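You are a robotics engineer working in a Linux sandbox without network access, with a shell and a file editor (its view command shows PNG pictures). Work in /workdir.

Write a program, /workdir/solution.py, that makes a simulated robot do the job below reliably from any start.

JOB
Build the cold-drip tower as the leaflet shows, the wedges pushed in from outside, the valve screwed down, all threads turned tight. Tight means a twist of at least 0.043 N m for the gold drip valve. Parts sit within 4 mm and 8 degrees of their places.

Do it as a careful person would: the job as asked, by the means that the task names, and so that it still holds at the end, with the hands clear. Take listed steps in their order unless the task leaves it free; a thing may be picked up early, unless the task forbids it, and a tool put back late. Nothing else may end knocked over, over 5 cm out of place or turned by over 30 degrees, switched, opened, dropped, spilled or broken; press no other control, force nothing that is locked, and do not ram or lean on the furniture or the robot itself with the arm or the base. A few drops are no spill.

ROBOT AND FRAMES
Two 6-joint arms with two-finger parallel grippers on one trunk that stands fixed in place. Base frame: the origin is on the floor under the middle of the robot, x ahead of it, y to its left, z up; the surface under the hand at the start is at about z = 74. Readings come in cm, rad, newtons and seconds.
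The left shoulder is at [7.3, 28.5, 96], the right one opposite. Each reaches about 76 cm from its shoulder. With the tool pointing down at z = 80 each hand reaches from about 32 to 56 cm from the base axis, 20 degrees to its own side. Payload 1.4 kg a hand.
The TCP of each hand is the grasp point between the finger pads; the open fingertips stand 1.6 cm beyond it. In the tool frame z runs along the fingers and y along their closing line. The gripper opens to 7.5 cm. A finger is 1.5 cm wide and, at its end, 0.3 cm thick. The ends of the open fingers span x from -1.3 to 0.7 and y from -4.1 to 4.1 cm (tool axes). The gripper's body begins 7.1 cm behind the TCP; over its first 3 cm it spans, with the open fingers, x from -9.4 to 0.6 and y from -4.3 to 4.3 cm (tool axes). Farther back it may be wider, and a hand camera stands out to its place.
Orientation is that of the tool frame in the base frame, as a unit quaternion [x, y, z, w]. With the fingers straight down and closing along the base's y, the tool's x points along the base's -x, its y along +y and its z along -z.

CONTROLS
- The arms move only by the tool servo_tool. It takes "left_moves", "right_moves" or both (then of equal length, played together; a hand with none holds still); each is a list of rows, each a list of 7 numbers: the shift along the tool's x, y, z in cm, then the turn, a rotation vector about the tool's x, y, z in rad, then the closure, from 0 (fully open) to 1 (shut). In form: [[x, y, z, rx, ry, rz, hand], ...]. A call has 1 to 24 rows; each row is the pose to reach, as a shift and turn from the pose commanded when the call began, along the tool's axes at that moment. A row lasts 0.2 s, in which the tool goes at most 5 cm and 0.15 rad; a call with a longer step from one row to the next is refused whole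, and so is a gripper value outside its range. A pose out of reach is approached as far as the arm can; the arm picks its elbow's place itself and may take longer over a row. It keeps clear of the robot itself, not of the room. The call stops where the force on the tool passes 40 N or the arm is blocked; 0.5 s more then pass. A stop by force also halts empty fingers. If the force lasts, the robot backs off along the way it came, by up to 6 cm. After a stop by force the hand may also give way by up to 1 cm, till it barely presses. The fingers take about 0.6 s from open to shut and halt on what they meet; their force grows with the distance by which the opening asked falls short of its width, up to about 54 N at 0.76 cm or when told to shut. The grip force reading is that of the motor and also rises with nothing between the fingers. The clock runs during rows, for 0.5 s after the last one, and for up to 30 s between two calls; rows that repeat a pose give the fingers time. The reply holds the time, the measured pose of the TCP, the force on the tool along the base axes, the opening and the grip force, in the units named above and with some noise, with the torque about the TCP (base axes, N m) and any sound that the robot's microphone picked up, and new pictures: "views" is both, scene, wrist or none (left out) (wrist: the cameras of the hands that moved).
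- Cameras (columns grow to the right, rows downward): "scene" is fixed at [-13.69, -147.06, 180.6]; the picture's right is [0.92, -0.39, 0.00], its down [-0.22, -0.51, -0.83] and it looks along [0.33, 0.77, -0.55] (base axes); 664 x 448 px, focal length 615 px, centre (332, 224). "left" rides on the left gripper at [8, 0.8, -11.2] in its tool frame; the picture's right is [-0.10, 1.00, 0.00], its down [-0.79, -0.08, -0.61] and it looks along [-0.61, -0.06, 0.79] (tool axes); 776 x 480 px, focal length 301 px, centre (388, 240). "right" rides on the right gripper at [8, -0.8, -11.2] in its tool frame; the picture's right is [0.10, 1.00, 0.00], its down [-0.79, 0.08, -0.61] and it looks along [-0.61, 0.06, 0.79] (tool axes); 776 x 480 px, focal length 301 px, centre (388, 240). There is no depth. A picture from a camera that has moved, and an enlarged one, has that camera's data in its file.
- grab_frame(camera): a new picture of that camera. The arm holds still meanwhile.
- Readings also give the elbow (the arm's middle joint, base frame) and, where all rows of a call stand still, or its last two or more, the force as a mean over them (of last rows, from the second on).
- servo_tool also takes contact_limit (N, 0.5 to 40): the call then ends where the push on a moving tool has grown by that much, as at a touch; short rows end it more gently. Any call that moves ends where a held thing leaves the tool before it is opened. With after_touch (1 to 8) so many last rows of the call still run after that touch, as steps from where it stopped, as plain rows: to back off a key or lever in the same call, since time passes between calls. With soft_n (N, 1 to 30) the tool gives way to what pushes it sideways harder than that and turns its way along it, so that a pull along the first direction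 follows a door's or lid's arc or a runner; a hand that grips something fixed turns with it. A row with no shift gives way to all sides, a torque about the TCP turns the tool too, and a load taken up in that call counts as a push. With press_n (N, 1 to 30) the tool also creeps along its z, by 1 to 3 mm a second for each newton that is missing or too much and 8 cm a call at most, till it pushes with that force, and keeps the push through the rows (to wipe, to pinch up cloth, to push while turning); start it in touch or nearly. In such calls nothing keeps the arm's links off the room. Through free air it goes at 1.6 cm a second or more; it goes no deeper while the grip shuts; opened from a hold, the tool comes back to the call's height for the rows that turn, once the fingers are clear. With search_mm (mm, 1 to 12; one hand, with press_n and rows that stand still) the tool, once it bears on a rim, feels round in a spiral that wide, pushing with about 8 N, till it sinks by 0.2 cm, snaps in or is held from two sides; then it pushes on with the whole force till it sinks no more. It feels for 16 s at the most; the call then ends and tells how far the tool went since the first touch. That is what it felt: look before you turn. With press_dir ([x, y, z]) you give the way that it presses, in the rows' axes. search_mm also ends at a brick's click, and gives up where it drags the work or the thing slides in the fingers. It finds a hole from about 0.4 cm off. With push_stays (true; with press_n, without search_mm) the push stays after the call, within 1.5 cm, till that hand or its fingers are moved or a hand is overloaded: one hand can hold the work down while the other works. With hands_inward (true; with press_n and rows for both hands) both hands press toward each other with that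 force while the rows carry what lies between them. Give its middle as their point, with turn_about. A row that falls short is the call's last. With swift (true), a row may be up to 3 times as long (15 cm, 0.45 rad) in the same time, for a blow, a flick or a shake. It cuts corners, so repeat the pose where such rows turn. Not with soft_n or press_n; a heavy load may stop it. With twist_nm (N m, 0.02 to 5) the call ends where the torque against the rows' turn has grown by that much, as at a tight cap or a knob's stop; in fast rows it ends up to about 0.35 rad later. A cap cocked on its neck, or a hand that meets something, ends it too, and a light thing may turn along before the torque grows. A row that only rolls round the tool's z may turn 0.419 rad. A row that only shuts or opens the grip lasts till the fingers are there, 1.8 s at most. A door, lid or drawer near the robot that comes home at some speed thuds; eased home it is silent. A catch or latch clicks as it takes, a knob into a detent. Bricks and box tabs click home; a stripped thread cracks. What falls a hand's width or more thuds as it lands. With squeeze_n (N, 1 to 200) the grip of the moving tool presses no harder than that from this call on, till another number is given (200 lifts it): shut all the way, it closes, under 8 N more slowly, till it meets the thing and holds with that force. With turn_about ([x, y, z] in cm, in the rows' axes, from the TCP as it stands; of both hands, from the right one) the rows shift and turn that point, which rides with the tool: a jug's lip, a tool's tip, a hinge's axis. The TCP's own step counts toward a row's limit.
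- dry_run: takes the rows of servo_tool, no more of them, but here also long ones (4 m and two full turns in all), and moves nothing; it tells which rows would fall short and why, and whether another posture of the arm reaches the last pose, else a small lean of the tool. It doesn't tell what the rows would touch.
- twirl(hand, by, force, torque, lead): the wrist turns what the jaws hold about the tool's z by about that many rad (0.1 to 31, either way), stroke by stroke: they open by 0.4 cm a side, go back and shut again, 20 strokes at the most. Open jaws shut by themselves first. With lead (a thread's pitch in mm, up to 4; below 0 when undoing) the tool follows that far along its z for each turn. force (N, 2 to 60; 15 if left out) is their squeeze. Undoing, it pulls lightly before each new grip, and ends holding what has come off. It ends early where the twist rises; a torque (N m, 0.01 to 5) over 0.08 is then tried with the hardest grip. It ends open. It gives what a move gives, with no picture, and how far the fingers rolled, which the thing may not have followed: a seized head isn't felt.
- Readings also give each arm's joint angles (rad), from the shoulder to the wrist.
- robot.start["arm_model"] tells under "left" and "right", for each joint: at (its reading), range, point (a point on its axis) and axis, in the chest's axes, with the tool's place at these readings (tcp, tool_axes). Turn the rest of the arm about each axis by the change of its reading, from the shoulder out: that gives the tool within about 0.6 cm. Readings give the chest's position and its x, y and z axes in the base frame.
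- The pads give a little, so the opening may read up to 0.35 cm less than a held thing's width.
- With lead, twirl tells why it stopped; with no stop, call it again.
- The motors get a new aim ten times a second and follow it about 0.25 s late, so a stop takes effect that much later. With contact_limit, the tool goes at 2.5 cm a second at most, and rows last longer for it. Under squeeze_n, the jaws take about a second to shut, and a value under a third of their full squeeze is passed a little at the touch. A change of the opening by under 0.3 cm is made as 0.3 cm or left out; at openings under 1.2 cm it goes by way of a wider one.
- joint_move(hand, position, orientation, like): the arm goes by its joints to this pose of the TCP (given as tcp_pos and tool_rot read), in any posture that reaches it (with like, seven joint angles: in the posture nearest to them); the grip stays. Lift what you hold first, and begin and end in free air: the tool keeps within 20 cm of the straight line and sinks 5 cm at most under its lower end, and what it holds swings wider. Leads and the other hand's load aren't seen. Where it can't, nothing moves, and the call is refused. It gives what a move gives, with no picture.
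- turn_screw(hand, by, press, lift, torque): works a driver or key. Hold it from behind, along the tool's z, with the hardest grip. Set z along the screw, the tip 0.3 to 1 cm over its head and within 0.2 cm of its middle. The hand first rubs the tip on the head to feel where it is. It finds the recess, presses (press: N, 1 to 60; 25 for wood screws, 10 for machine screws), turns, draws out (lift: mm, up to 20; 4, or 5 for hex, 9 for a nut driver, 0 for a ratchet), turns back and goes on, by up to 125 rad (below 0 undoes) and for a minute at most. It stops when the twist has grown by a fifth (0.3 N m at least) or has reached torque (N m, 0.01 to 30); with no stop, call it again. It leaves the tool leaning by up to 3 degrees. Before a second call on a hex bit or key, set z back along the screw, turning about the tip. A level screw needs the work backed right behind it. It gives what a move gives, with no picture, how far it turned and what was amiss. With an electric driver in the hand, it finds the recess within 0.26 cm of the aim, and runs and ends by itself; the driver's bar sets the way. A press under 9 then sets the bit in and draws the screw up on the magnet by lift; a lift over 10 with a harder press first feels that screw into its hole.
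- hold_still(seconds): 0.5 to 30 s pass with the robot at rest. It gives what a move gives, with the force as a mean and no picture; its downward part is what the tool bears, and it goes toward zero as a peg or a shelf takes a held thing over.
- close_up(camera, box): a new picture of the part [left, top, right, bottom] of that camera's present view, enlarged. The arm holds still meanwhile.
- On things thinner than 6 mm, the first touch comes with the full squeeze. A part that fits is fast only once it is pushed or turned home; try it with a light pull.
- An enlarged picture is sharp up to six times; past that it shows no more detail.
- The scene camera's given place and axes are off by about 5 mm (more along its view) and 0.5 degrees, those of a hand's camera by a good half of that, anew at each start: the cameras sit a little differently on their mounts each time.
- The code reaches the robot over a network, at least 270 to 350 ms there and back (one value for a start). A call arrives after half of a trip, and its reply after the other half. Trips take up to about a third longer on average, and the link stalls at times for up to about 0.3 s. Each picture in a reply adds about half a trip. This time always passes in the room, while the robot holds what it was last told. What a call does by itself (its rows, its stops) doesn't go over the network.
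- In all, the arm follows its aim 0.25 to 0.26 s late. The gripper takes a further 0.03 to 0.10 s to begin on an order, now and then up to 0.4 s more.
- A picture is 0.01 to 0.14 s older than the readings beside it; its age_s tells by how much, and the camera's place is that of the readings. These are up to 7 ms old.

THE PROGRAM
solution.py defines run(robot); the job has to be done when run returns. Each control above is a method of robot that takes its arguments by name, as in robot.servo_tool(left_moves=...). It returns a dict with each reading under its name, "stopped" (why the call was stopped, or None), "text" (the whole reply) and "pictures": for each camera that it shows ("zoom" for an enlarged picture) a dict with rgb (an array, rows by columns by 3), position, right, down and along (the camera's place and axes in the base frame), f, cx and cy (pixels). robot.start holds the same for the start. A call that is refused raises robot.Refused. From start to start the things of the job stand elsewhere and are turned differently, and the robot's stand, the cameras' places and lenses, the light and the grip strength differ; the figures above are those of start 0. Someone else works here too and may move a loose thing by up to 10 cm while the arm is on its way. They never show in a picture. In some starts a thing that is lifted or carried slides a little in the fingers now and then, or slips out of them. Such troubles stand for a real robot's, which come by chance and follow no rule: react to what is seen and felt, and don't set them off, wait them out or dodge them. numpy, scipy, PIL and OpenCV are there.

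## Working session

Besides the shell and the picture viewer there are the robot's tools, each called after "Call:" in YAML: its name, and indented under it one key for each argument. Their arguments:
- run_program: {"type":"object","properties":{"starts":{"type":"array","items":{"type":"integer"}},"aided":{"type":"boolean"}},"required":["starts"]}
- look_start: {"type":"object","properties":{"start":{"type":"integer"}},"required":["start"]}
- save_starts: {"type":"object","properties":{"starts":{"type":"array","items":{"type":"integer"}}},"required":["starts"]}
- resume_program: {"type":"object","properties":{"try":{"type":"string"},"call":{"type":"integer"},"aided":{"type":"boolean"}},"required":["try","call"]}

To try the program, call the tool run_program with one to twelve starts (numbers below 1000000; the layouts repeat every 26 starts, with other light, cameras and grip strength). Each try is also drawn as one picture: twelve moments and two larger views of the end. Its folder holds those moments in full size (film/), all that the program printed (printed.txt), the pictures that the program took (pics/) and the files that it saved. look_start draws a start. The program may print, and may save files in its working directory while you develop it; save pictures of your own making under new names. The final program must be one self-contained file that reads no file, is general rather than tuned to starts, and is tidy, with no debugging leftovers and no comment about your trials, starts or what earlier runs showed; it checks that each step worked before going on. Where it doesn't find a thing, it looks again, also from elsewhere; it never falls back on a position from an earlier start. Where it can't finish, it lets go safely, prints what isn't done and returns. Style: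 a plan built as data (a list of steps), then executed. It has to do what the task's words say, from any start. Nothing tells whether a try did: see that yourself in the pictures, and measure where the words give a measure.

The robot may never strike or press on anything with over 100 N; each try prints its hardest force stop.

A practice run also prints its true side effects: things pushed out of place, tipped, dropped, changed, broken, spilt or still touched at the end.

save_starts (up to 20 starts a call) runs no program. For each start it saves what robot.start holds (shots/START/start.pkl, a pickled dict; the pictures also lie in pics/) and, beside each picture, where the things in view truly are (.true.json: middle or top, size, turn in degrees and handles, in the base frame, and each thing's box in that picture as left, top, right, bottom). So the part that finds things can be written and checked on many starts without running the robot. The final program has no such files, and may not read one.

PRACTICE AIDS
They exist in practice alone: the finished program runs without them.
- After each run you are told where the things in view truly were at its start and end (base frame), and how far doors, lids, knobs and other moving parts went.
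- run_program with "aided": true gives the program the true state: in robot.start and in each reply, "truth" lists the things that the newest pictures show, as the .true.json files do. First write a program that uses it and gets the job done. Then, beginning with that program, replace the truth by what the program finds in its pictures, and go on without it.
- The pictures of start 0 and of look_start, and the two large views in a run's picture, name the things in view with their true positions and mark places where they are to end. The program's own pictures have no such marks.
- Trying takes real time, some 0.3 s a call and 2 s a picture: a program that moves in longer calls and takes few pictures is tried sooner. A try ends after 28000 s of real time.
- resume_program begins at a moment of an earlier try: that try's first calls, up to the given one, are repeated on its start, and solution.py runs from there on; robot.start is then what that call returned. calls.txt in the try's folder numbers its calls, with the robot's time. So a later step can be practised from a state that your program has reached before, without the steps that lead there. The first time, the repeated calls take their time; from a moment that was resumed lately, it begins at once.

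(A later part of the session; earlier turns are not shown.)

```bash
cd /workdir && cat src/65_handling.py | head -260
```

```text
# ---------------------------------------------------------------- picking and placing

def obstacles(world, *without):
    return {thing: thing.pose for thing in world.things if thing not in without}


def clear_of(arm, space, tool, directions, least=0.0):
    """The nearest pose that is well clear of everything, by the roomiest straight way from a tool pose along one of some directions."""
    distances, best = np.arange(0, 16.1, 1.0), (-np.inf, tool)
    for rank, direction in enumerate(directions):
        tools = np.array([shifted(tool, distance * direction) for distance in distances])
        joints = arm.solve(tools)
        margin, room = arm.margin(joints), space.clearance(np.nan_to_num(joints))
        fine = np.cumprod((margin > min(0.02, margin[0] - 0.01)) & (room > min(room[0], 0.6) - 0.2))
        risk = np.cumsum(0.5 * np.exp(-np.maximum(room, 0) / 0.45) * (distances > 0))
        merit = np.minimum(room, 2.5) - risk - 0.02 * distances - 0.3 * np.maximum(least - distances, 0) - 0.25 * min(rank, 2)
        merit -= 99 * (1 - fine) + 2 * (room < 1)
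        best = max(best, (merit.max(), tools[merit.argmax()]), key=lambda option: option[0])
    return best[1]


def back_away(arm, least=0.0):
    """Draws a hand, with what it holds, straight back from what is near it."""
    for directions, distance in (([Z] if arm.held else [-arm.pose[:3, 2]], least), ([Z, -arm.pose[:3, 2], *level_ways(arm.pose)], 0)):
        goal = clear_of(arm, space_for(arm), arm.pose, directions, distance)
        if np.linalg.norm(difference(goal, arm.pose)) > 0.5:
            arm.glide(goal, 5.0, free=False)


def take_bearings(arm, besides=()):
    """Makes sure of where a hand is by the things that its camera sees; gives that view."""
    view = arm.world.picture(arm.camera)
    if not arm.world.landmarks(view, besides=besides):
        arm.tool.unsettle(0.015)
        arm.world.landmarks(view, besides=besides)
    return view


def sight(world, camera, thing, may_be_hidden=False):
    """Finds a thing near its believed place; a loose thing that is not there is forgotten."""
    for eye in (camera, world.scene):
        view = world.picture(eye, thing.surroundings())
        seen, loose = world.follow(view, thing, (1.5, 4, 9)), thing not in world.placed.values()
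        if seen is not None:
            break
    if seen is None and may_be_hidden:
        return
    if not seen or loose and world.misread(view, thing):
        if loose:
            world.forget(thing)
        raise Trouble(f'the {thing.kind} is not where it was')


def track_base(world):
    """Finds the tower's base near its believed place, or else wherever a camera shows it; tells whether it did."""
    base, cameras = world.placed['base'], [world.left.camera, world.right.camera, world.scene]
    if any(world.follow(world.picture(camera, base.surroundings(8)), base, (1, 5, 25)) for camera in cameras):
        return True
    before = base.pose
    for view in map(world.picture, cameras[::-1]):
        for guess in sightings(view, 'base', view.mask):
            yaw = yaw_of(before) + wrap(yaw_of(guess) - yaw_of(before), np.pi)
            base.put(None, resting('base', *guess[:2, 3], yaw), resting_doubt('base', guess))
            if world.follow(view, base, (1,), lenience=-0.2):
                return True
    base.put(None, before, resting_doubt('base', before))
    return False


def find_tower(world):
    """Makes sure that the tower stands where it is believed to."""
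    before = world.placed['base'].pose
    if not track_base(world):
        raise Trouble('the tower is not to be seen')
    if np.linalg.norm(difference(world.placed['base'].pose, before) * (1, 1, 1, 10, 10, 10)) > 1:
        raise Trouble('the tower has moved')


def roll_call(world, view, part):
    """Makes sure that the things around a part are where they were; one that was moved may now be in the hand's way."""
    views, base = [view], world.placed.get('base')
    for thing in world.things:
        missed_in_vain = np.linalg.norm(thing.middle - world.last_seen.get(thing.kind, 0)) < 1.5
        if thing is part or thing.parent or thing.kind in ('leaflet', 'rest') or missed_in_vain or not thing.certain:
            continue
        if np.linalg.norm((thing.middle - part.middle)[:2]) < 38:
            best = max(world.evidence(view, thing) for view in views)
            if best < 0.48 and not any(view.shows(view.project(thing.corners)[0]).all() for view in views[1:]):
                views.append(world.picture(world.scene, thing.surroundings(), 3.0))
                best = max(best, world.evidence(views[-1], thing))
            if 0 <= best < 0.42 and thing is base:
                find_tower(world)
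            elif 0 <= best < 0.42:
                world.forget(thing)
                raise Trouble(f'the {thing.kind} has been moved')


def steer(arm, frame, goal, look, weights, tries, free=True):
    """Moves an arm until a frame that rides on it is at a goal, and looks after each move; tells whether it got there."""
    for _ in range(tries):
        error = difference(goal(), frame.pose)
        if np.abs(weights @ error).max() > 5 and np.linalg.norm(error * (1, 1, 1, 10, 10, 10)) > 0.7:
            arm.glide(goal() @ inverse(frame.pose) @ arm.pose, 3.0, free)
        else:
            arm.trim(error, frame.pose[:3, 3], weights, free)
        look()
        if np.abs(weights @ difference(goal(), frame.pose)).max() < 1:
            return True
    return False


def tolerances(across, along, lean, yaw, way=Z):
    """Weights that bring an error of a pose below one where it is within these bounds."""
    return block_diag(np.eye(3) / across + np.outer(way, way) * (1 / along - 1 / across), np.diag([1 / lean, 1 / lean, 1 / yaw]))


def reach_for(arm, thing, grasp, opening):
    """Brings the open fingers around a thing."""
    world, tool = arm.world, thing.pose @ grasp.tool
    make_room(arm, arm.solve(tool))
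    arm.grip(opening)
    travel(arm, arm.solve(clear_of(arm, space_for(arm), tool, [-tool[:3, 2]], least=8.0)))
    roll_call(world, take_bearings(arm, [thing]), thing)
    sight(world, arm.camera, thing)
    for distance, across, tries, most in ((STANDOFF, 0.5, 1, 2.0), (2.2, 0.25, 3, 0.55), (0.0, 0.16, 4, 0.5)):
        if distance < np.linalg.norm(difference(thing.pose @ grasp.tool, arm.pose)[:3]) - 1 or not distance:
            steer(arm, arm.tool, lambda: backed(thing.pose @ grasp.tool, distance),
                  lambda: sight(world, arm.camera, thing, may_be_hidden=True), tolerances(across, across, 0.03, 0.03), tries)
            if np.linalg.norm(difference(backed(thing.pose @ grasp.tool, distance), arm.pose)[:3]) > most:
                raise Trouble(f'the fingers do not get to the {thing.kind}')


def close_on(arm, thing, grasp, squeeze):
    arm.grip(0.0, squeeze)
    if abs(arm.opening + 0.1 - grasp.width) > 0.5:
        arm.grip(opening_for(grasp))
        thing.loosen(doubt(0.5, 0.05))
        raise Trouble(f'the fingers missed the {thing.kind}')


def pick(thing, move):
    """Takes a thing and lifts it clear."""
    arm, grasp = move.arm, move.grasp
    thing.local = thing.local @ move.turn
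    reach_for(arm, thing, grasp, opening_for(grasp))
    close_on(arm, thing, grasp, SQUEEZES.get(thing.kind, 25))
    in_mortise = thing.kind == 'wedge' and thing.parent
    thing.attach(arm.tool)
    thing.local = shifted(thing.local, -(thing.local @ grasp.tool)[1, 3] * Y)
    thing.loosen(doubt(0.1, 0.02, yaw=0.35 if grasp.rough else 0.02, pivot=arm.pose[:3, 3] - thing.pose[:3, 3]))
    arm.take(thing, grasp)
    if in_mortise:
        arm.glide(shifted(arm.pose, -1.5 * thing.pose[:3, 0]), 3.0, free=False)
    arm.glide(shifted(arm.pose, 3 * Z), 3.0, free=False)
    back_away(arm)
    see_held(arm)


def may_have_slid(arm):
    arm.held.loosen(doubt(0.025, 0.004, pivot=arm.pose[:3, 3] - arm.held.pose[:3, 3]))


def find_slide(arm):
    """Looks whether a tall thing has slid down between the fingers; gives the view and the distance."""
    world, thing, pad = arm.world, arm.held, carry(arm.pose, PAD)
    most = min(thing.corners[:, 2].max() - pad[2] + 1.0, 3.6)
    if thing.kind not in TALL:
        return world.picture(arm.camera, thing.surroundings(0.3)), 0.0
    view = world.picture(arm.camera, np.vstack([thing.corners, thing.corners - most / 2 * Z]))
    leeway = doubt(0.15, 0.02, rise=0.3, pivot=pad - thing.pose[:3, 3])
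    fit = max((world.fit(view, thing.shape, shifted(thing.pose, -slide * Z), leeway, thing)[0] for slide in np.arange(0, max(most, 1), 0.5)),
              key=lambda fit: fit.support + 0.4 * view.level_support(thing.shape, fit.pose))
    slide = np.linalg.norm(carry(fit.pose @ inverse(thing.pose), pad) - pad)
    if slide < 0.6 or fit.support < 0.35:
        return view, 0.0
    thing.put(arm.tool, fit.pose, leeway)
    return view, slide


def find_swing(arm, view):
    """Looks whether a long thing has swung about the fingers' closing line."""
    def fit_at(angle):
        return arm.world.fit(view, thing.shape, about(pad, angle * arm.pose[:3, 1]) @ thing.pose, leeway, thing)[0]

    thing, pad = arm.held, carry(arm.pose, PAD)
    if thing and thing.kind in ('valve', 'base', *SHELVES):
        leeway = doubt(0.25, 0.03, pivot=pad - thing.pose[:3, 3])
        needed = max(fit_at(0.0).support + 0.08, 0.75)
        best = max(map(fit_at, np.linspace(-0.24, 0.24, 13) if needed < 0.9 else [0.0]), key=lambda fit: fit.support)
        if best.support > needed and best.length > 8:
            thing.put(arm.tool, best.pose, leeway)


def see_held(arm):
    """Measures how a thing sits in the fingers, and makes sure that they hold it well."""
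    may_have_slid(arm)
    view, slide = find_slide(arm)
    find_swing(arm, view)
    if (arm.world.follow(view, arm.held) is False or slide > 1.1) and arm.held.kind != 'upright':
        arm.slip()


def set_back(arm):
    """Sets a thing that is badly held back where it was taken."""
    thing, before = arm.held, arm.taken_at @ inverse(arm.hold.tool)
    goal = shifted(arm.taken_at, max((before - arm.taken_at @ thing.local)[2, 3] - 0.2, 0.3) * Z)
    if np.linalg.norm(difference(goal, arm.pose) * (1, 1, 0, 10, 10, 10)) > 2:
        travel(arm, arm.solve(clear_of(arm, space_for(arm), goal, [Z], least=4.0)))
    arm.glide(goal, 3.0, free=False)
    arm.release(opening_for(arm.hold))
    thing.put(None, before, doubt(0.6, 0.02, rise=0.2, yaw=0.2))


def mend_hold(arm):
    """Sees to a thing that has slipped: it has left the fingers, or they have caught it again."""
    arm.world.call('hold_still', seconds=1.5)
    arm.gripped = arm.opening
    if arm.opening < 0.25:
        arm.world.forget(arm.held)
        return arm.release(0.0)
    find_slide(arm)
    if arm.held.kind != 'upright':
        set_back(arm)
    arm.slipped = False


def vantages(arm, focus):
    """Postures, and their camera poses, from which a point shows clear of the fingers."""
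    joints = np.random.default_rng(1).uniform((-1.9, -0.8, -1.0, -2.6, -1.3, -1.9), (1.9, 1.6, 1.35, -0.2, 1.3, 1.9), (30000, 6))
    joints[0] = arm.joints
    cameras = arm.tool.outer @ chain(joints)[:, 6] @ arm.camera.local
    rays = focus - cameras[:, :3, 3]
    right, down, ahead = (rays[:, None] @ cameras[:, :3, :3])[:, 0].T
    distance = np.linalg.norm(rays, axis=1)
    dip = -rays[:, 2] / distance
    usable = (distance > 17) & (distance < 48) & (dip > 0.14) & (dip < 0.75) & (np.abs(right) < ahead - 6) & (down > 5 - 0.78 * ahead)
    usable &= (down < -0.15 * ahead - 3) | (down < 0.1 * ahead) & (np.abs(right) > 0.35 * ahead + 5)
    return joints[usable], cameras[usable]


def promise(view, shape, where, foci):
    """The information about a shape's pose, about the middle of some points, that close pictures of these would give."""
    points, tangents, length = view.edges(shape, where, gap=2.0, most=120)
    near = cdist(carry(where, points), foci).min(1) < 6
    if near.sum() < 4:
        return np.zeros((6, 6))
    slope = view.normals(shape, where, points[near], tangents[near])[2]
    slope[:, 3:6] += cross(where[:3, 3] - foci.mean(0), slope[:, :3])
    blur = 0.15 + 0.025 * view.focal / np.linalg.norm(foci.mean(0) - view.camera[:3, 3])
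    return size_aside(slope.T @ slope * min(length / len(points), 25 / near.sum()) / blur ** 2)


def watch_from_aside(arm, foci, part, entry, supports, postures):
    """Takes an arm's camera to where it best measures a part, at an entry pose, against its supports.

    The other arm is going to pass the postures.  Tells whether there is such a place."""
    world, busy, focus = arm.world, arm.world.other(arm), foci.mean(0)
    joints, cameras = vantages(arm, focus)
```

```bash
cd /workdir && sed -n 260,500p src/65_handling.py
```

```text
    joints, cameras = vantages(arm, focus)
    centres, radii = busy.balls(postures[-1])
    ray = unit(focus - carry(busy.tool.outer @ chain(postures[-1])[0, 6], busy.camera.local[:3, 3]))
    rays = focus - cameras[:, :3, 3]
    merits = (np.linalg.norm(cross(ray, unit(rays) * (1, 1, 0)), axis=1) + 0.5) / np.sqrt(np.linalg.norm(rays, axis=1))
    merits *= np.exp(-0.06 * np.abs(joints - arm.joints).sum(1)) * (space_for(arm).clearance(joints, 4.0) > 3.5)
    known = np.linalg.inv(9 * part.doubt_from(supports[0], part.pose[:3, 3]) + doubt(0.1, 0.01))
    poses, options = {**obstacles(world), part: entry}, []
    for i in itertools.islice((i for i in np.argsort(-merits) if merits[i] and apart(arm, joints[i], busy, postures) > 7), 50):
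        view = View(arm.camera.lens, cameras[i])
        view.balls, promises = np.column_stack([centres[0], np.maximum(radii, 0.3)]), []
        for thing in (part, *supports):
            view.solids = [(other.shape, where) for other, where in poses.items() if other is not thing]
            promises.append(promise(view, thing.shape, poses[thing], foci))
        own, place = promises[0], sum(promises[1:]) + np.linalg.inv(doubt(0.3, 0.006))
        left = np.diag(np.linalg.inv(known + own @ np.linalg.solve(own + place, place)))
        options.append((left @ (1, 1, 0.5, 9, 9, 9 * (not part.shape.round)) / np.sqrt(merits[i]), i))
    for _, i in sorted(options)[:3]:
        try:
            travel(arm, joints[i])
            return True
        except Blocked:
            continue
    return False


class Seating:
    """Steers a part, which an arm holds, into a seat."""

    def __init__(self, arm, thing, seat):
        self.arm, self.seat, self.world, self.thing = arm, seat, arm.world, thing
        self.supports = [self.world.placed[name] for name in seat.on]
        self.cameras, self.offset, self.mouth = [arm.camera], np.zeros(3), seat.gates[0][0]
        self.near_enough, self.misses = 0.45 if self.mouth > 2 and not seat.short else 0.3, 0

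    def goal(self, out, lift=0.0):
        return shifted(seat_pose(self.seat, self.world.poses(), out), self.offset + lift * Z)

    def way(self):
        return self.goal(0)[:3, :3] @ self.seat.way

    def out(self):
        """How far the part still is from home."""
        return (self.thing.pose[:3, 3] - self.goal(0)[:3, 3]) @ self.way()

    def aside(self):
        """How far the part is from the line along which it is to go home."""
        return np.linalg.norm(cross(self.thing.pose[:3, 3] - self.goal(0)[:3, 3], self.way()))

    def hang(self):
        """How far the higher of a shelf's slots is above its middle."""
        return SLOT_AT * abs(self.thing.pose[2, 0]) * (self.seat.on == UPRIGHTS)

    def caught(self):
        """Whether a wedge or the valve is so far in that drawing it back could drag the tower along."""
        return self.seat.short > 0 and self.out() < 1.75 * self.seat.short + 0.3 and self.aside() < 0.6

    def dropped_in(self):
        """Whether the part has left the fingers where it can only fall into its seat."""
        return self.arm.has_lost_hold() and self.way()[2] > 0.9 and self.out() < self.mouth + 0.8 and self.aside() < 0.6

    def tool_at(self, out, lift=0.0):
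        return self.goal(out, lift) @ inverse(self.thing.local)

    def foci(self, out):
        """Where the part, some way out, meets each of its supports."""
        if self.seat.on == UPRIGHTS:
            return np.array([carry(support.pose @ self.seat.local, out * Z) for support in self.supports])
        return self.goal(out)[None, :3, 3]

    def look(self):
        """Measures the part and its supports in close views from each camera; tells whether the part was seen."""
        if self.arm.held:
            may_have_slid(self.arm)
        for support in self.supports:
            support.jostle()
        mouths = self.foci(min(self.out(), self.mouth))
        offset = self.thing.pose[:3, 3] + 1.5 * self.way() - mouths.mean(0)
        reach = np.vstack([np.eye(3), -np.eye(3)]) * (4.5 if self.supports else self.thing.shape.radius + 3)
        supports_seen, part_seen = [], []
        for camera, mouth in itertools.product(self.cameras, mouths):
            view = self.world.picture(camera, np.vstack([mouth + reach, mouth + offset + reach]))
            supports_seen += [self.world.follow(view, support, (1,) if support.shape.clear else (1, 3)) for support in self.supports]
            steadied = self.arm.held and camera is not self.arm.camera and part_seen[0]
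            part_seen.append(self.world.follow(view, self.thing, (1, 3) if steadied else (1, 3, 7)))
            if part_seen[-1] is False:
                find_swing(self.arm, view)
        if False in supports_seen and True not in supports_seen:
            find_tower(self.world)
        self.misses = self.misses + 1 if False in part_seen and True not in part_seen else 0
        if self.arm.held and self.misses > 2:
            raise Trouble(f'the {self.thing.kind} is not to be seen in the fingers')
        return True in part_seen

    def call_observer(self, observer, entry, postures):
        """Has a free hand's camera look on while the other arm passes some postures."""
        if watch_from_aside(observer, self.foci(self.mouth), self.thing, entry, self.supports, postures):
            take_bearings(observer, [self.thing])
            self.cameras += [observer.camera] * (observer.camera not in self.cameras)

    def approach(self):
        """Carries the part to near the seat's mouth, where both hands' cameras see it."""
        arm, world, seat, thing = self.arm, self.world, self.seat, self.thing
        hold = arm.hold._replace(tool=inverse(thing.local))
        costs = giving_costs(arm, seat, world.poses(), obstacles(world, thing), [hold])[0]
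        if costs.min() > 2 * TOO_COSTLY:
            raise Awkward(f'the {thing.kind} cannot go into its place as it is held')
        thing.local = thing.local @ inverse(turns_of(thing.kind)[costs.argmin()])
        hover = self.tool_at(self.mouth + 0.5, HOVER)
        start = clear_of(arm, Space(arm, obstacles(world, thing), load=load_of(arm)), hover, [Z, self.way(), -hover[:3, 2], *level_ways(hover)])
        postures = arm.solve(np.array([start, backed(self.tool_at(seat.short), STANDOFF), self.tool_at(seat.short), self.tool_at(self.mouth)]))
        postures = postures[np.isfinite(postures).all(1)]
        make_room(arm, postures)
        travel(arm, arm.solve(start))
        see_held(arm)
        roll_call(world, take_bearings(arm, [thing]), thing)
        self.look()
        if seat.on:
            self.call_observer(world.other(arm), self.goal(self.mouth + 0.3), postures)
            self.look()

    def weights(self, across, along):
        shape = self.thing.shape
        reach = max(shape.high[0], 2.5)
        lean = np.clip(across / max(reach, shape.high[2] / 2), 0.015, 0.05)
        return tolerances(across, along, lean, 0.2 if shape.round else max(across / reach, 0.01), self.way())

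    def go(self, out, across, along, tries, free, lift=0.0):
        return steer(self.arm, self.thing, lambda: self.goal(out, lift), self.look, self.weights(across, along), tries, free)

    def drop_through(self, gate, across, end, free):
        """Passes an upright gate by the shoulder alone, from a start on the slanted line along which that moves the part."""
        arm = self.arm
        slant = jacobian(arm.tool.outer @ arm.tool.frames, self.thing.pose[:3, 3])[:, 1]
        weights = self.weights(across, 0.2)
        weights[:, 2] += weights @ (np.eye(6)[2] - slant / slant[2])
        steer(arm, self.thing, lambda: nudged(self.goal(gate), 0.4 * slant / slant[2]), self.look, weights, 8, free)
        for beyond in (0.0, 0.0, 0.4):
            if not beyond or self.out() + self.hang() < gate - 0.07:
                arm.jog(np.eye(6)[1] * (end - beyond - self.out() - self.hang()) / slant[2], free=False)
                self.look()
            if self.out() + self.hang() < end + 0.25:
                return True
        return False

    def slide_through(self, gate, across, end, free):
        """Passes a level gate along the shelf that leads to it."""
        if self.out() < gate + 0.1:
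            self.go(gate + 0.4, 0.3, 0.25, 2, free)
        self.go(gate + 0.4, 0.2, 0.25, 3, free, lift=0.45)
        self.go(gate + 0.3, across, 0.2, 6, free=False)
        return self.advance(end, across)

    def advance(self, out, across):
        """Goes on along the way, past guides that may touch; tells whether the part came along."""
        first = self.out() - (0.9 if self.out() - out > 2.2 and self.seat.on == UPRIGHTS else 0)
        for stage in np.linspace(first, out, 2 + int(abs(first - out) / 3)):
            for _ in range(3):
                if self.out() > stage + 0.2 and self.hang() < 0.25:
                    self.go(stage, across, 0.1, 1, free=False)
            if self.out() + self.hang() > stage + 0.7:
                return False
        return self.out() < out + self.near_enough - 0.02 and self.aside() < 0.8

    def enter(self):
        """Lines the part up at each gate and moves it through; where it sticks, it draws back and tries a little aside."""
        gates, way, held_as = self.seat.gates, self.way(), self.thing.local
        through = self.drop_through if way[2] > 0.9 else self.slide_through
        self.go(self.mouth + 0.5, 0.3, 0.4, 3, free=True, lift=HOVER)
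        for (gate, across), end in zip(gates, [later + 0.4 for later, _ in gates[1:]] + [self.seat.short + 0.02]):
            for attempt in range(8):
                spread = min(across + 0.06, 0.16) * np.sqrt(max(attempt - 1, 0))
                self.offset = spread * turn(way * attempt * 2.4) @ unit(cross(way, np.ones(3)))
                passed = through(gate, across, max(gate - 0.4, end), gate == self.mouth and not attempt) and self.advance(end, 0.15)
                if passed or self.caught() or not self.supports and self.out() < 0.8:
                    break
                if attempt == 7 or self.thing.kind in SHELVES and np.linalg.norm(difference(self.thing.local, held_as)[3:]) > 0.12:
                    raise Trouble(f'the {self.thing.kind} does not go into its place')

    def withdraw(self):
        """Draws the part straight back out of its seat; tells whether it has come free."""
        def inside():
            return self.out() < self.mouth and self.aside() < 2

        with contextlib.suppress(Trouble):
            if inside():
                self.arm.glide(shifted(self.arm.pose, (self.mouth + 0.8 - self.out() + self.hang()) * self.way()), 3.0, free=False)
        return not inside()

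    def look_from_aside(self):
        """Takes one hand's camera, and if need be the other's, to where it sees the part; tells whether one did."""
        for arm in (self.arm, self.world.other(self.arm)):
            self.call_observer(arm, self.thing.pose, self.world.other(arm).joints[None])
            if self.look():
                return True
        return False

    def check(self, short):
        """Makes sure that the part, once let go, sits in its seat or no more than some way short of it."""
        world, thing, seen = self.world, self.thing, self.look()
        if not seen and self.out() > short + 1:
            thing.put(thing.parent, self.goal(0), doubt(0.2, 0.03))
        if not (seen or self.supports and self.look_from_aside()):
            if thing not in world.placed.values():
                world.forget(thing)
            raise Trouble(f'the {thing.kind} is not to be seen in its place')
        error = difference(self.goal(np.clip(self.out(), 0, short)), thing.pose)
        astray = abs(error[:3] @ self.way()) > self.near_enough + 0.02 or self.aside() > (0.7 if self.mouth > 2 else 0.35)
        if self.supports and astray or np.linalg.norm(error[3:5]) > (15 if short else 6) * DEG:
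            raise Trouble(f'the {thing.kind} does not sit in its place')
        if len(self.supports) == 1 and not short:
            thing.slot = self.seat.local if thing.kind == 'upright' else None
            firmness = np.linalg.inv(doubt(0.08, 0.01, rise=0.02, yaw=1.0 if thing.shape.round else 0.02))
            slope = thing.slope(thing.pose[:3, 3]) - self.supports[0].slope(thing.pose[:3, 3])
            world.belief.update(slope, firmness, firmness @ error)


def let_go(arm, onto=None):
    thing = arm.held
    arm.release(opening_for(arm.hold, letting_go=True))
    thing.attach(onto)
    thing.loosen(doubt(0.12, 0.02))


def place(arm, seat):
    """Puts what an arm holds into a seat and draws the hand back."""
    world, thing, seating = arm.world, arm.held, Seating(arm, arm.held, seat)
    seating.approach()
    try:
        seating.enter()
    except Trouble:
        if seating.dropped_in():
            thing.put(arm.tool, seating.goal(seat.short), doubt(0.3, 0.03))
        elif not seating.caught() and seating.withdraw():
            raise
    seating.offset = np.zeros(3)
    let_go(arm, world.placed['base'] if seat.on else None)
    back_away(arm)
    seating.check(1.75 * seat.short)
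    if seat.on:
        world.placed[seat.name] = thing
```

```bash
cd /workdir && cat src/55_world.py
```

```text
# ---------------------------------------------------------------- watching the table

def camera_pose(picture):
    axes = np.array([picture['right'], picture['down'], picture['along']]).T
    return pose(picture['position'], Rotation.from_matrix(axes).as_matrix())


class Camera(Node):
    def __init__(self, name, picture, belief, parent, local, covariance):
        super().__init__(belief, parent, local, covariance)
        self.name = name
        self.lens = {'rgb': np.zeros_like(picture['rgb']), **{key: picture[key] for key in ('f', 'cx', 'cy')}}


class Thing(Node):
    SLOT_PLAY = np.diag([1.0, 1.5, 0.2, 0.3, 1.3, 1.0]) ** 2
    SLOT_HOLD = np.diag(np.array([0.25, 0.15, 0.04, 0.007, 1.0, 0.06]) ** -2)

    def __init__(self, belief, kind, where, covariance):
        super().__init__(belief, None, where, covariance)
        self.kind, self.shape, self.slot = kind, SHAPES[kind], None
        self.first_ray, self.credit, self.certain = None, 0.0, kind == 'leaflet'

    def loosen(self, covariance):
        """Adds doubt; an upright that stands in its slot can do little else than lean along the tower."""
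        axes = np.kron(np.eye(2), self.pose[:3, :3])
        super().loosen(covariance if self.slot is None else covariance[4, 4] * axes @ self.SLOT_PLAY @ axes.T)

    def jostle(self):
        """Allows for a part's being brushed by the next; an upright then falls back to how it rests in its slot."""
        self.loosen(doubt(0.015, 0.0015))
        if self.slot is not None:
            slope = np.eye(len(self.belief.covariance))[self.part]
            self.belief.update(slope, self.SLOT_HOLD, self.SLOT_HOLD @ difference(self.slot, self.local))

    def witness(self, view, support):
        """Notes a fit; a thing is certain once it has fitted well and has been seen from two sides."""
        self.credit = max(self.credit, support)
        self.certain = self.certain or self.shows_anew(view) and self.credit > (0.42 if self.shape.clear else 0.7)

    def shows_anew(self, view):
        """Whether a view could make the thing certain, by showing it from another side than it was found from."""
        return not self.certain and unit(self.middle - view.camera[:3, 3]) @ self.first_ray < 0.97

    @property
    def middle(self):
        return carry(self.pose, self.shape.middle)

    @property
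    def corners(self):
        return carry(self.pose, self.shape.corners)

    def surroundings(self, gap=1.5):
        return carry(self.pose, self.shape.corners + gap * np.sign(self.shape.corners - self.shape.middle))


class World:
    """The robot and the things around it, as far as they are known."""

    def __init__(self, robot):
        self.robot, self.belief, self.things, self.placed = robot, Belief(), [], {}
        self.random = np.random.default_rng(0)
        self.arms = self.left, self.right = [Arm(self, side, robot.start) for side in ('left', 'right')]
        self.last_seen, self.site, self.area, picture = {}, None, None, robot.start['pictures']['scene']
        self.scene = Camera('scene', picture, self.belief, None, camera_pose(picture), doubt(0.7, 0.008))

    def call(self, control, **arguments):
        reply = getattr(self.robot, control)(**arguments)
        for arm in self.arms if 'left_joint angles' in reply else ():
            arm.read(reply)
        return reply

    def other(self, arm):
        return self.left if arm is self.right else self.right

    def all(self, kind):
        return [thing for thing in self.things if thing.kind == kind]

    def poses(self):
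        return {name: thing.pose for name, thing in self.placed.items()}

    def forget(self, thing):
        self.things.remove(thing)
        self.last_seen[thing.kind] = thing.middle

    def missing(self):
        """The kinds of which not all are known for certain."""
        return [kind for kind in KINDS if sum(thing.certain for thing in self.all(kind)) < KINDS[kind].count]

    def within(self, points, beyond=0.0):
        """Whether points lie over the part of the table that things were seen on."""
        return (np.abs(points[..., :2] - self.area.mean(0)) < np.ptp(self.area, axis=0) / 2 + beyond).all((-1, -2))

    def strays(self, where):
        """Whether a pose lies too far to the side of the known things to be on their table."""
        return len(self.things) > 10 and abs(where[1, 3] - np.median([thing.middle[1] for thing in self.things])) > 70

    def view(self, camera, picture):
        """A view with the robot's own parts marked as standing in the way."""
        for arm in self.arms:
            if arm.camera is camera:
                arm.read_picture(picture)
        view = View(picture, camera.pose)
        view.source = camera
        for arm in self.arms:
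            if arm.camera is camera:
                pieces = [[*FINGER_BACK[:2], *FINGER_PAD[:3], (-2.6, 0, -1.125)],
                          [*FINGER_BACK[1:], (0.65, 0, -7), (-9.9, 0, -5.1), (-9.9, 2.3, -7), (-2.6, 0, -1.125)]]
                for half in [half for piece in pieces for half in np.split(both_fingers(piece, arm.opening), 2)]:
                    view.cover(carry(arm.pose, half), view.mask)
                view.cover(carry(arm.pose, list(itertools.product((-9.6, 0.9), (-5.2, 5.2), (-5.9, -14)))), view.mask)
                view.mask = cv2.dilate(view.mask, np.ones((5 + 2 * int(view.focal / 300),) * 2, np.uint8))
            else:
                centres, radii = arm.balls(arm.joints)
                view.balls = np.vstack([view.balls, np.column_stack([centres[0], np.maximum(radii, 0.3) + 0.1])])
        return view

    def picture(self, camera, points=None, most=4.0):
        """A new view, enlarged on these points."""
        whole = View(camera.lens, camera.pose)
        pixels = np.clip(whole.project(points)[0] if points is not None else [(0, 0), whole.size], 0, whole.size)
        share = np.clip(((pixels.max(0) - pixels.min(0) + 16) / whole.size).max(), 1 / most, 1)
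        if share > 0.85:
            return self.view(camera, self.call('grab_frame', camera=camera.name)['pictures'][camera.name])
        corner = np.clip((pixels.max(0) + pixels.min(0) - share * whole.size) / 2, 0, (1 - share) * whole.size)
        return self.close_up(camera, [*corner, *(corner + share * whole.size)])

    def close_up(self, camera, part):
        return self.view(camera, self.call('close_up', camera=camera.name, box=[int(value) for value in part])['pictures']['zoom'])

    def fit(self, view, shape, where, covariance, ignored=None):
        """Fits a shape whose pose, as the view's camera sees it, has this covariance."""
        view.camera = view.source.pose
        view.solids = [(thing.shape, thing.pose) for thing in self.things if thing is not ignored] + [(DECK, np.eye(4))]
        ray = unit(carry(where, shape.middle) - view.camera[:3, 3])
        slopes = np.array([np.hstack([np.eye(3), -skew(offset)]) for offset in shape.corners @ where[:3, :3].T])
        slopes = (np.eye(3) - np.outer(ray, ray)) @ slopes
        reach = 2.2 * np.sqrt(np.trace(slopes @ covariance @ slopes.swapaxes(1, 2), axis1=1, axis2=2).mean())
        prior = np.linalg.inv(covariance + 1e-8 * np.eye(6))
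        if reach < 0.7:
            return fit_pose(view, shape, where, prior, reach / 2), prior
        span = 0 if shape.round and lean_of(where) < 0.5 else min(int(np.sqrt(covariance[5, 5]) * shape.radius * 4), 6)
        return search(view, shape, where, prior, min(reach, 8.0), np.arange(-span, span + 1) * 0.45 / shape.radius), prior

    def observe(self, view, thing, leeway, least):
        """Corrects the belief by a thing's edges if they have the least support; tells that support, or None if it is out of sight."""
        where = thing.pose
        slope = thing.slope(where[:3, 3]) - view.source.slope(where[:3, 3])
        expected = slope @ self.belief.covariance @ slope.T
        moved = leeway ** 2 * doubt(0.12, 0.012, pivot=thing.middle - where[:3, 3])
        fit, prior = self.fit(view, thing.shape, where, expected + moved, thing)
        if fit.length < (2 if fit.share > 0.1 else 6):
            return None
        if fit.support < least:
            return fit.support
        pull = (fit.information + prior) @ difference(fit.pose, where)
        tight = expected @ np.linalg.inv(np.eye(6) + fit.information @ expected)
        if pull @ (np.linalg.inv(fit.information + prior) - tight) @ pull > 20:
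            seen_from_aside = isinstance(thing.parent, Tool) and thing.parent is not view.source.parent
            thing.loosen(moved / (9 if seen_from_aside else 1))
            if seen_from_aside:
                thing.parent.unsettle(0.004 * leeway)
            elif isinstance(thing.parent, Thing):
                thing.parent.loosen(leeway ** 2 * doubt(0.12, 1e-3, rise=1e-3, yaw=0.012))
        self.belief.update(slope, fit.information, pull)
        if fit.share > 0.4:
            thing.witness(view, fit.support)
        return fit.support

    def follow(self, view, thing, leeways=(1, 3, 7), lenience=0.0):
        """Observes a thing with more and more leeway for its having moved; a fit farther off has to be clearly better.

        Tells whether it was seen, or None if it is out of sight."""
        least = 0.4 if thing.shape.clear or thing.kind == 'basket' else 0.5
        needed = least - lenience
        for leeway in leeways:
            support = self.observe(view, thing, leeway, needed)
            if support is None or support >= needed:
                return None if support is None else True
            needed = max(needed, least + 0.06, support + 0.16)
        return False

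    def evidence(self, view, thing):
        """How much of a thing's outline a view shows where it should be, or -1 if it shows too little of that place."""
        slope = thing.slope(thing.pose[:3, 3]) - view.source.slope(thing.pose[:3, 3])
        fit = self.fit(view, thing.shape, thing.pose, slope @ self.belief.covariance @ slope.T + doubt(0.25, 0.005, yaw=0.03), thing)[0]
        return fit.support if fit.share > 0.3 else -1.0

    def misread(self, view, thing):
        """Whether a view is fitted clearly better by a wedge that points another way, or by the other shelf."""
        kinds = [thing.kind] + [kind for kind in SHELVES if thing.kind in SHELVES and kind != thing.kind]
        first, *others = (self.fit(view, SHAPES[kind], start, resting_doubt(kind, start, 0.2, 0.05) / len(kinds) ** 4, thing)[0]
                          for kind in kinds for start in readings(kind, thing.pose))
        return any(fit.support > first.support + 0.1 and fit.support * fit.length > 1.1 * first.support * first.length for fit in others)

    def landmarks(self, view, most=8, besides=()):
        """Corrects the belief by the solid things that show best in a view; tells whether most were where they should be."""
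        def shown(thing):
            pixels, depth = view.project(carry(thing.pose, thing.shape.points[::8]))
            return view.shows(pixels).sum() / depth.mean() * (3 if thing.kind == 'base' else 1)

        plain = [thing for thing in self.things if not thing.shape.clear and thing.kind != 'leaflet' and thing not in besides]
        seen = [self.follow(view, thing, (1,)) for thing in sorted(filter(shown, plain), key=shown, reverse=True)[:most]]
        return seen.count(False) <= max(seen.count(True), 1)

    def find_fingers(self, arm):
        """Calibrates a hand camera's mount by the outline of the fingers."""
        lines = [pair for line in (FINGER_BACK[:3], FINGER_PAD) for pair in zip(line, line[1:])] + [(FINGER_BACK[0], FINGER_PAD[0])]
        shape = Shape([box(-1, 1, 1, -1, 1)], lines=both_fingers(lines, arm.opening), clear=True)
        view = self.picture(arm.camera, carry(arm.pose, list(itertools.product((0.65,), (-6, 6), (2.5, -4)))))
        view.mask[:], view.balls, where = 0, view.balls[:0], arm.pose
        prior = np.linalg.inv(arm.tool.doubt_from(arm.camera, where[:3, 3]))
        fit = search(view, shape, where, prior, 1.2)
        if fit.support > 0.6:
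            slope = arm.tool.slope(where[:3, 3]) - arm.camera.slope(where[:3, 3])
            self.belief.update(slope, fit.information, (fit.information + prior) @ difference(fit.pose, where))
        return fit.support > 0.6

    def explained(self, view):
        """A mask of what the robot and the known things cover in a view."""
        taken = view.mask.copy()
        for thing in self.things:
            for piece in thing.shape.pieces:
                view.cover(carry(thing.pose, piece), taken)
        pixels, depths = view.project(view.balls[:, :3])
        for pixel, depth, radius in zip(pixels, depths, view.balls[:, 3]):
            if depth > 2 * radius:
                cv2.circle(taken, np.clip(pixel, -2e4, 2e4).astype(int).tolist(), int(radius * view.focal / depth), 1, -1)
        return cv2.dilate(taken, np.ones((3, 3), np.uint8))

    def try_kind(self, view, kind, where, shift):
        """Fits a kind of thing near a resting pose; tells the fit and how much speaks for it, 0 if it is not there."""
        shape, slope = SHAPES[kind], view.source.slope(where[:3, 3])
        covariance = np.diag(np.diag(slope @ self.belief.covariance @ slope.T) * (0, 0, 1, 1, 1, 0))
        fit = self.fit(view, shape, where, covariance + resting_doubt(kind, where, shift, shift / shape.radius))[0]
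        inside, around = likeness(view, kind, fit.pose, np.zeros((1, 3)), self.explained(view))
        plausible = inside[0] > (0.2 if shape.clear else 0.38) and around[0] > (0.75 if kind == 'wedge' and fit.support < 0.67 else 0.45)
        plausible = (plausible or shape.radius > 7 and fit.support > 0.72) and fit.share > 0.45
        if KINDS[kind].stuff == 'white':
            middle = sampled(view, 'white', carry(fit.pose, WHITE_MIDDLES[kind] * Z), view.mask, 0)
            plausible = plausible and (middle > 0.5) == (kind == 'spreader')
        plausible = plausible and fit.support > LEAST_SUPPORT.get(kind, 0.55) and self.vacant(kind, fit.pose)
        return fit, (fit.support - 0.4) * fit.length * plausible

    def guesses(self, view, kind):
        if kind == 'upright':
            return [resting(kind, *carry(rack.pose, side * RACK_PITCH / 2 * X)[:2], yaw_of(rack.pose))
                    for rack in self.all('rack') for side in (-1, 1)]
        return sightings(view, kind, self.explained(view))

    def scan(self, view, kinds):
        """Looks for missing things in a view and confirms each by a close picture."""
        for kind in [kind for kind in kinds if kind in self.missing()]:
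            shape = SHAPES[kind]
            view.camera, view.solids = view.source.pose, []
            for guess in self.guesses(view, kind):
                if kind in self.missing() and self.vacant(kind, guess) and not self.strays(guess):
                    fit = self.try_kind(view, kind, guess, 0.5)[0]
                    if fit.support > LEAST_SUPPORT.get(kind, 0.55) - 0.15 and fit.share > 0.25:
                        around = carry(fit.pose, shape.corners + 1.5 * np.sign(shape.corners - shape.middle))
                        self.confirm(self.picture(view.source, around, 6.0), kind, fit.pose)

    def vacant(self, kind, where):
        """Whether no known thing fills the place."""
        inner = carry(where, SHAPES[kind].hull)
        return all((thing.shape.distance(carry(inverse(thing.pose), inner)) < -0.3).mean() < 0.15 and
                   np.linalg.norm(thing.middle - carry(where, SHAPES[kind].middle)) > (0.5 if 'rest' in (kind, thing.kind) else 2.5)
                   for thing in self.things)

    def confirm(self, view, kind, where):
        """Takes a sighting in, as the kind of thing that fits the view best."""
        pixel = view.project(carry(where, SHAPES[kind].middle))[0]
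        options = []
        for rival in next((group for group in LOOK_ALIKE if kind in group), [kind]):
            spot = view.on_level(pixel, carry(resting(rival, 0, 0, 0), SHAPES[rival].middle)[2])
            for start in readings(rival, resting(rival, *spot[:2], yaw_of(where))):
                options.append((rival, *self.try_kind(view, rival, start, 0.3 if rival == kind else 0.6)))
        kind, fit, merit = max(options, key=lambda option: option[2])
        for thing in self.all(kind):
            if merit > 0 and KINDS[kind].count == 1 and fit.support > thing.credit + 0.1 and not thing.parent:
                self.things.remove(thing)
        if merit > 0 and kind in self.missing():
            usual = resting(kind, *carry(fit.pose, SHAPES[kind].middle)[:2], yaw_of(fit.pose))
            thing = Thing(self.belief, kind, usual, resting_doubt(kind, usual, 4.0))
            slope = thing.slope(usual[:3, 3]) - view.source.slope(usual[:3, 3])
            self.belief.update(slope, fit.information, fit.information @ difference(fit.pose, usual))
            thing.first_ray, thing.credit = unit(thing.middle - view.camera[:3, 3]), fit.support
            self.things += [thing] * (not self.misread(view, thing))

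    def second_looks(self, view):
        """Looks closely at the uncertain things that a view shows from a new side, and drops those that others make needless."""
        for thing in self.things:
            if thing.shows_anew(view) and view.shows(view.project(thing.corners)[0]).mean() > 0.45:
                self.follow(self.picture(view.source, thing.surroundings(), 6.0), thing, (1, 2))
        mistaken = [thing for thing in self.things if thing.kind in SHELVES and thing.credit < 0.85 and self.misread(view, thing)]
        self.things = [thing for thing in self.things if not self.strays(thing.pose) and thing not in mistaken]
        self.things = [thing for thing in self.things if thing.certain or thing.kind in self.missing()]

    def search_with(self, camera):
        """Scans all that a camera sees: the whole picture, then, for small things, its parts."""
        whole = self.picture(camera)
        self.landmarks(whole)
        self.second_looks(whole)
        self.scan(whole, KINDS)
        for corner in itertools.product((0, 0.32, 0.64), repeat=2):
            small = [kind for kind in self.missing() if SHAPES[kind].radius < 7]
            pixels = (corner + np.mgrid[0:0.36:6j, 0:0.36:6j].reshape(2, -1).T) * (whole.size - 1)
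            spots = whole.on_level(pixels, TABLE)[:, :2]
            useful = ((spots > TABLE_LOW) & (spots < TABLE_HIGH)).all(1) & whole.shows(pixels, 0)
            if small and useful.mean() > 0.2:
                self.scan(self.close_up(camera, [*pixels[0], *pixels[-1]]), small)
```

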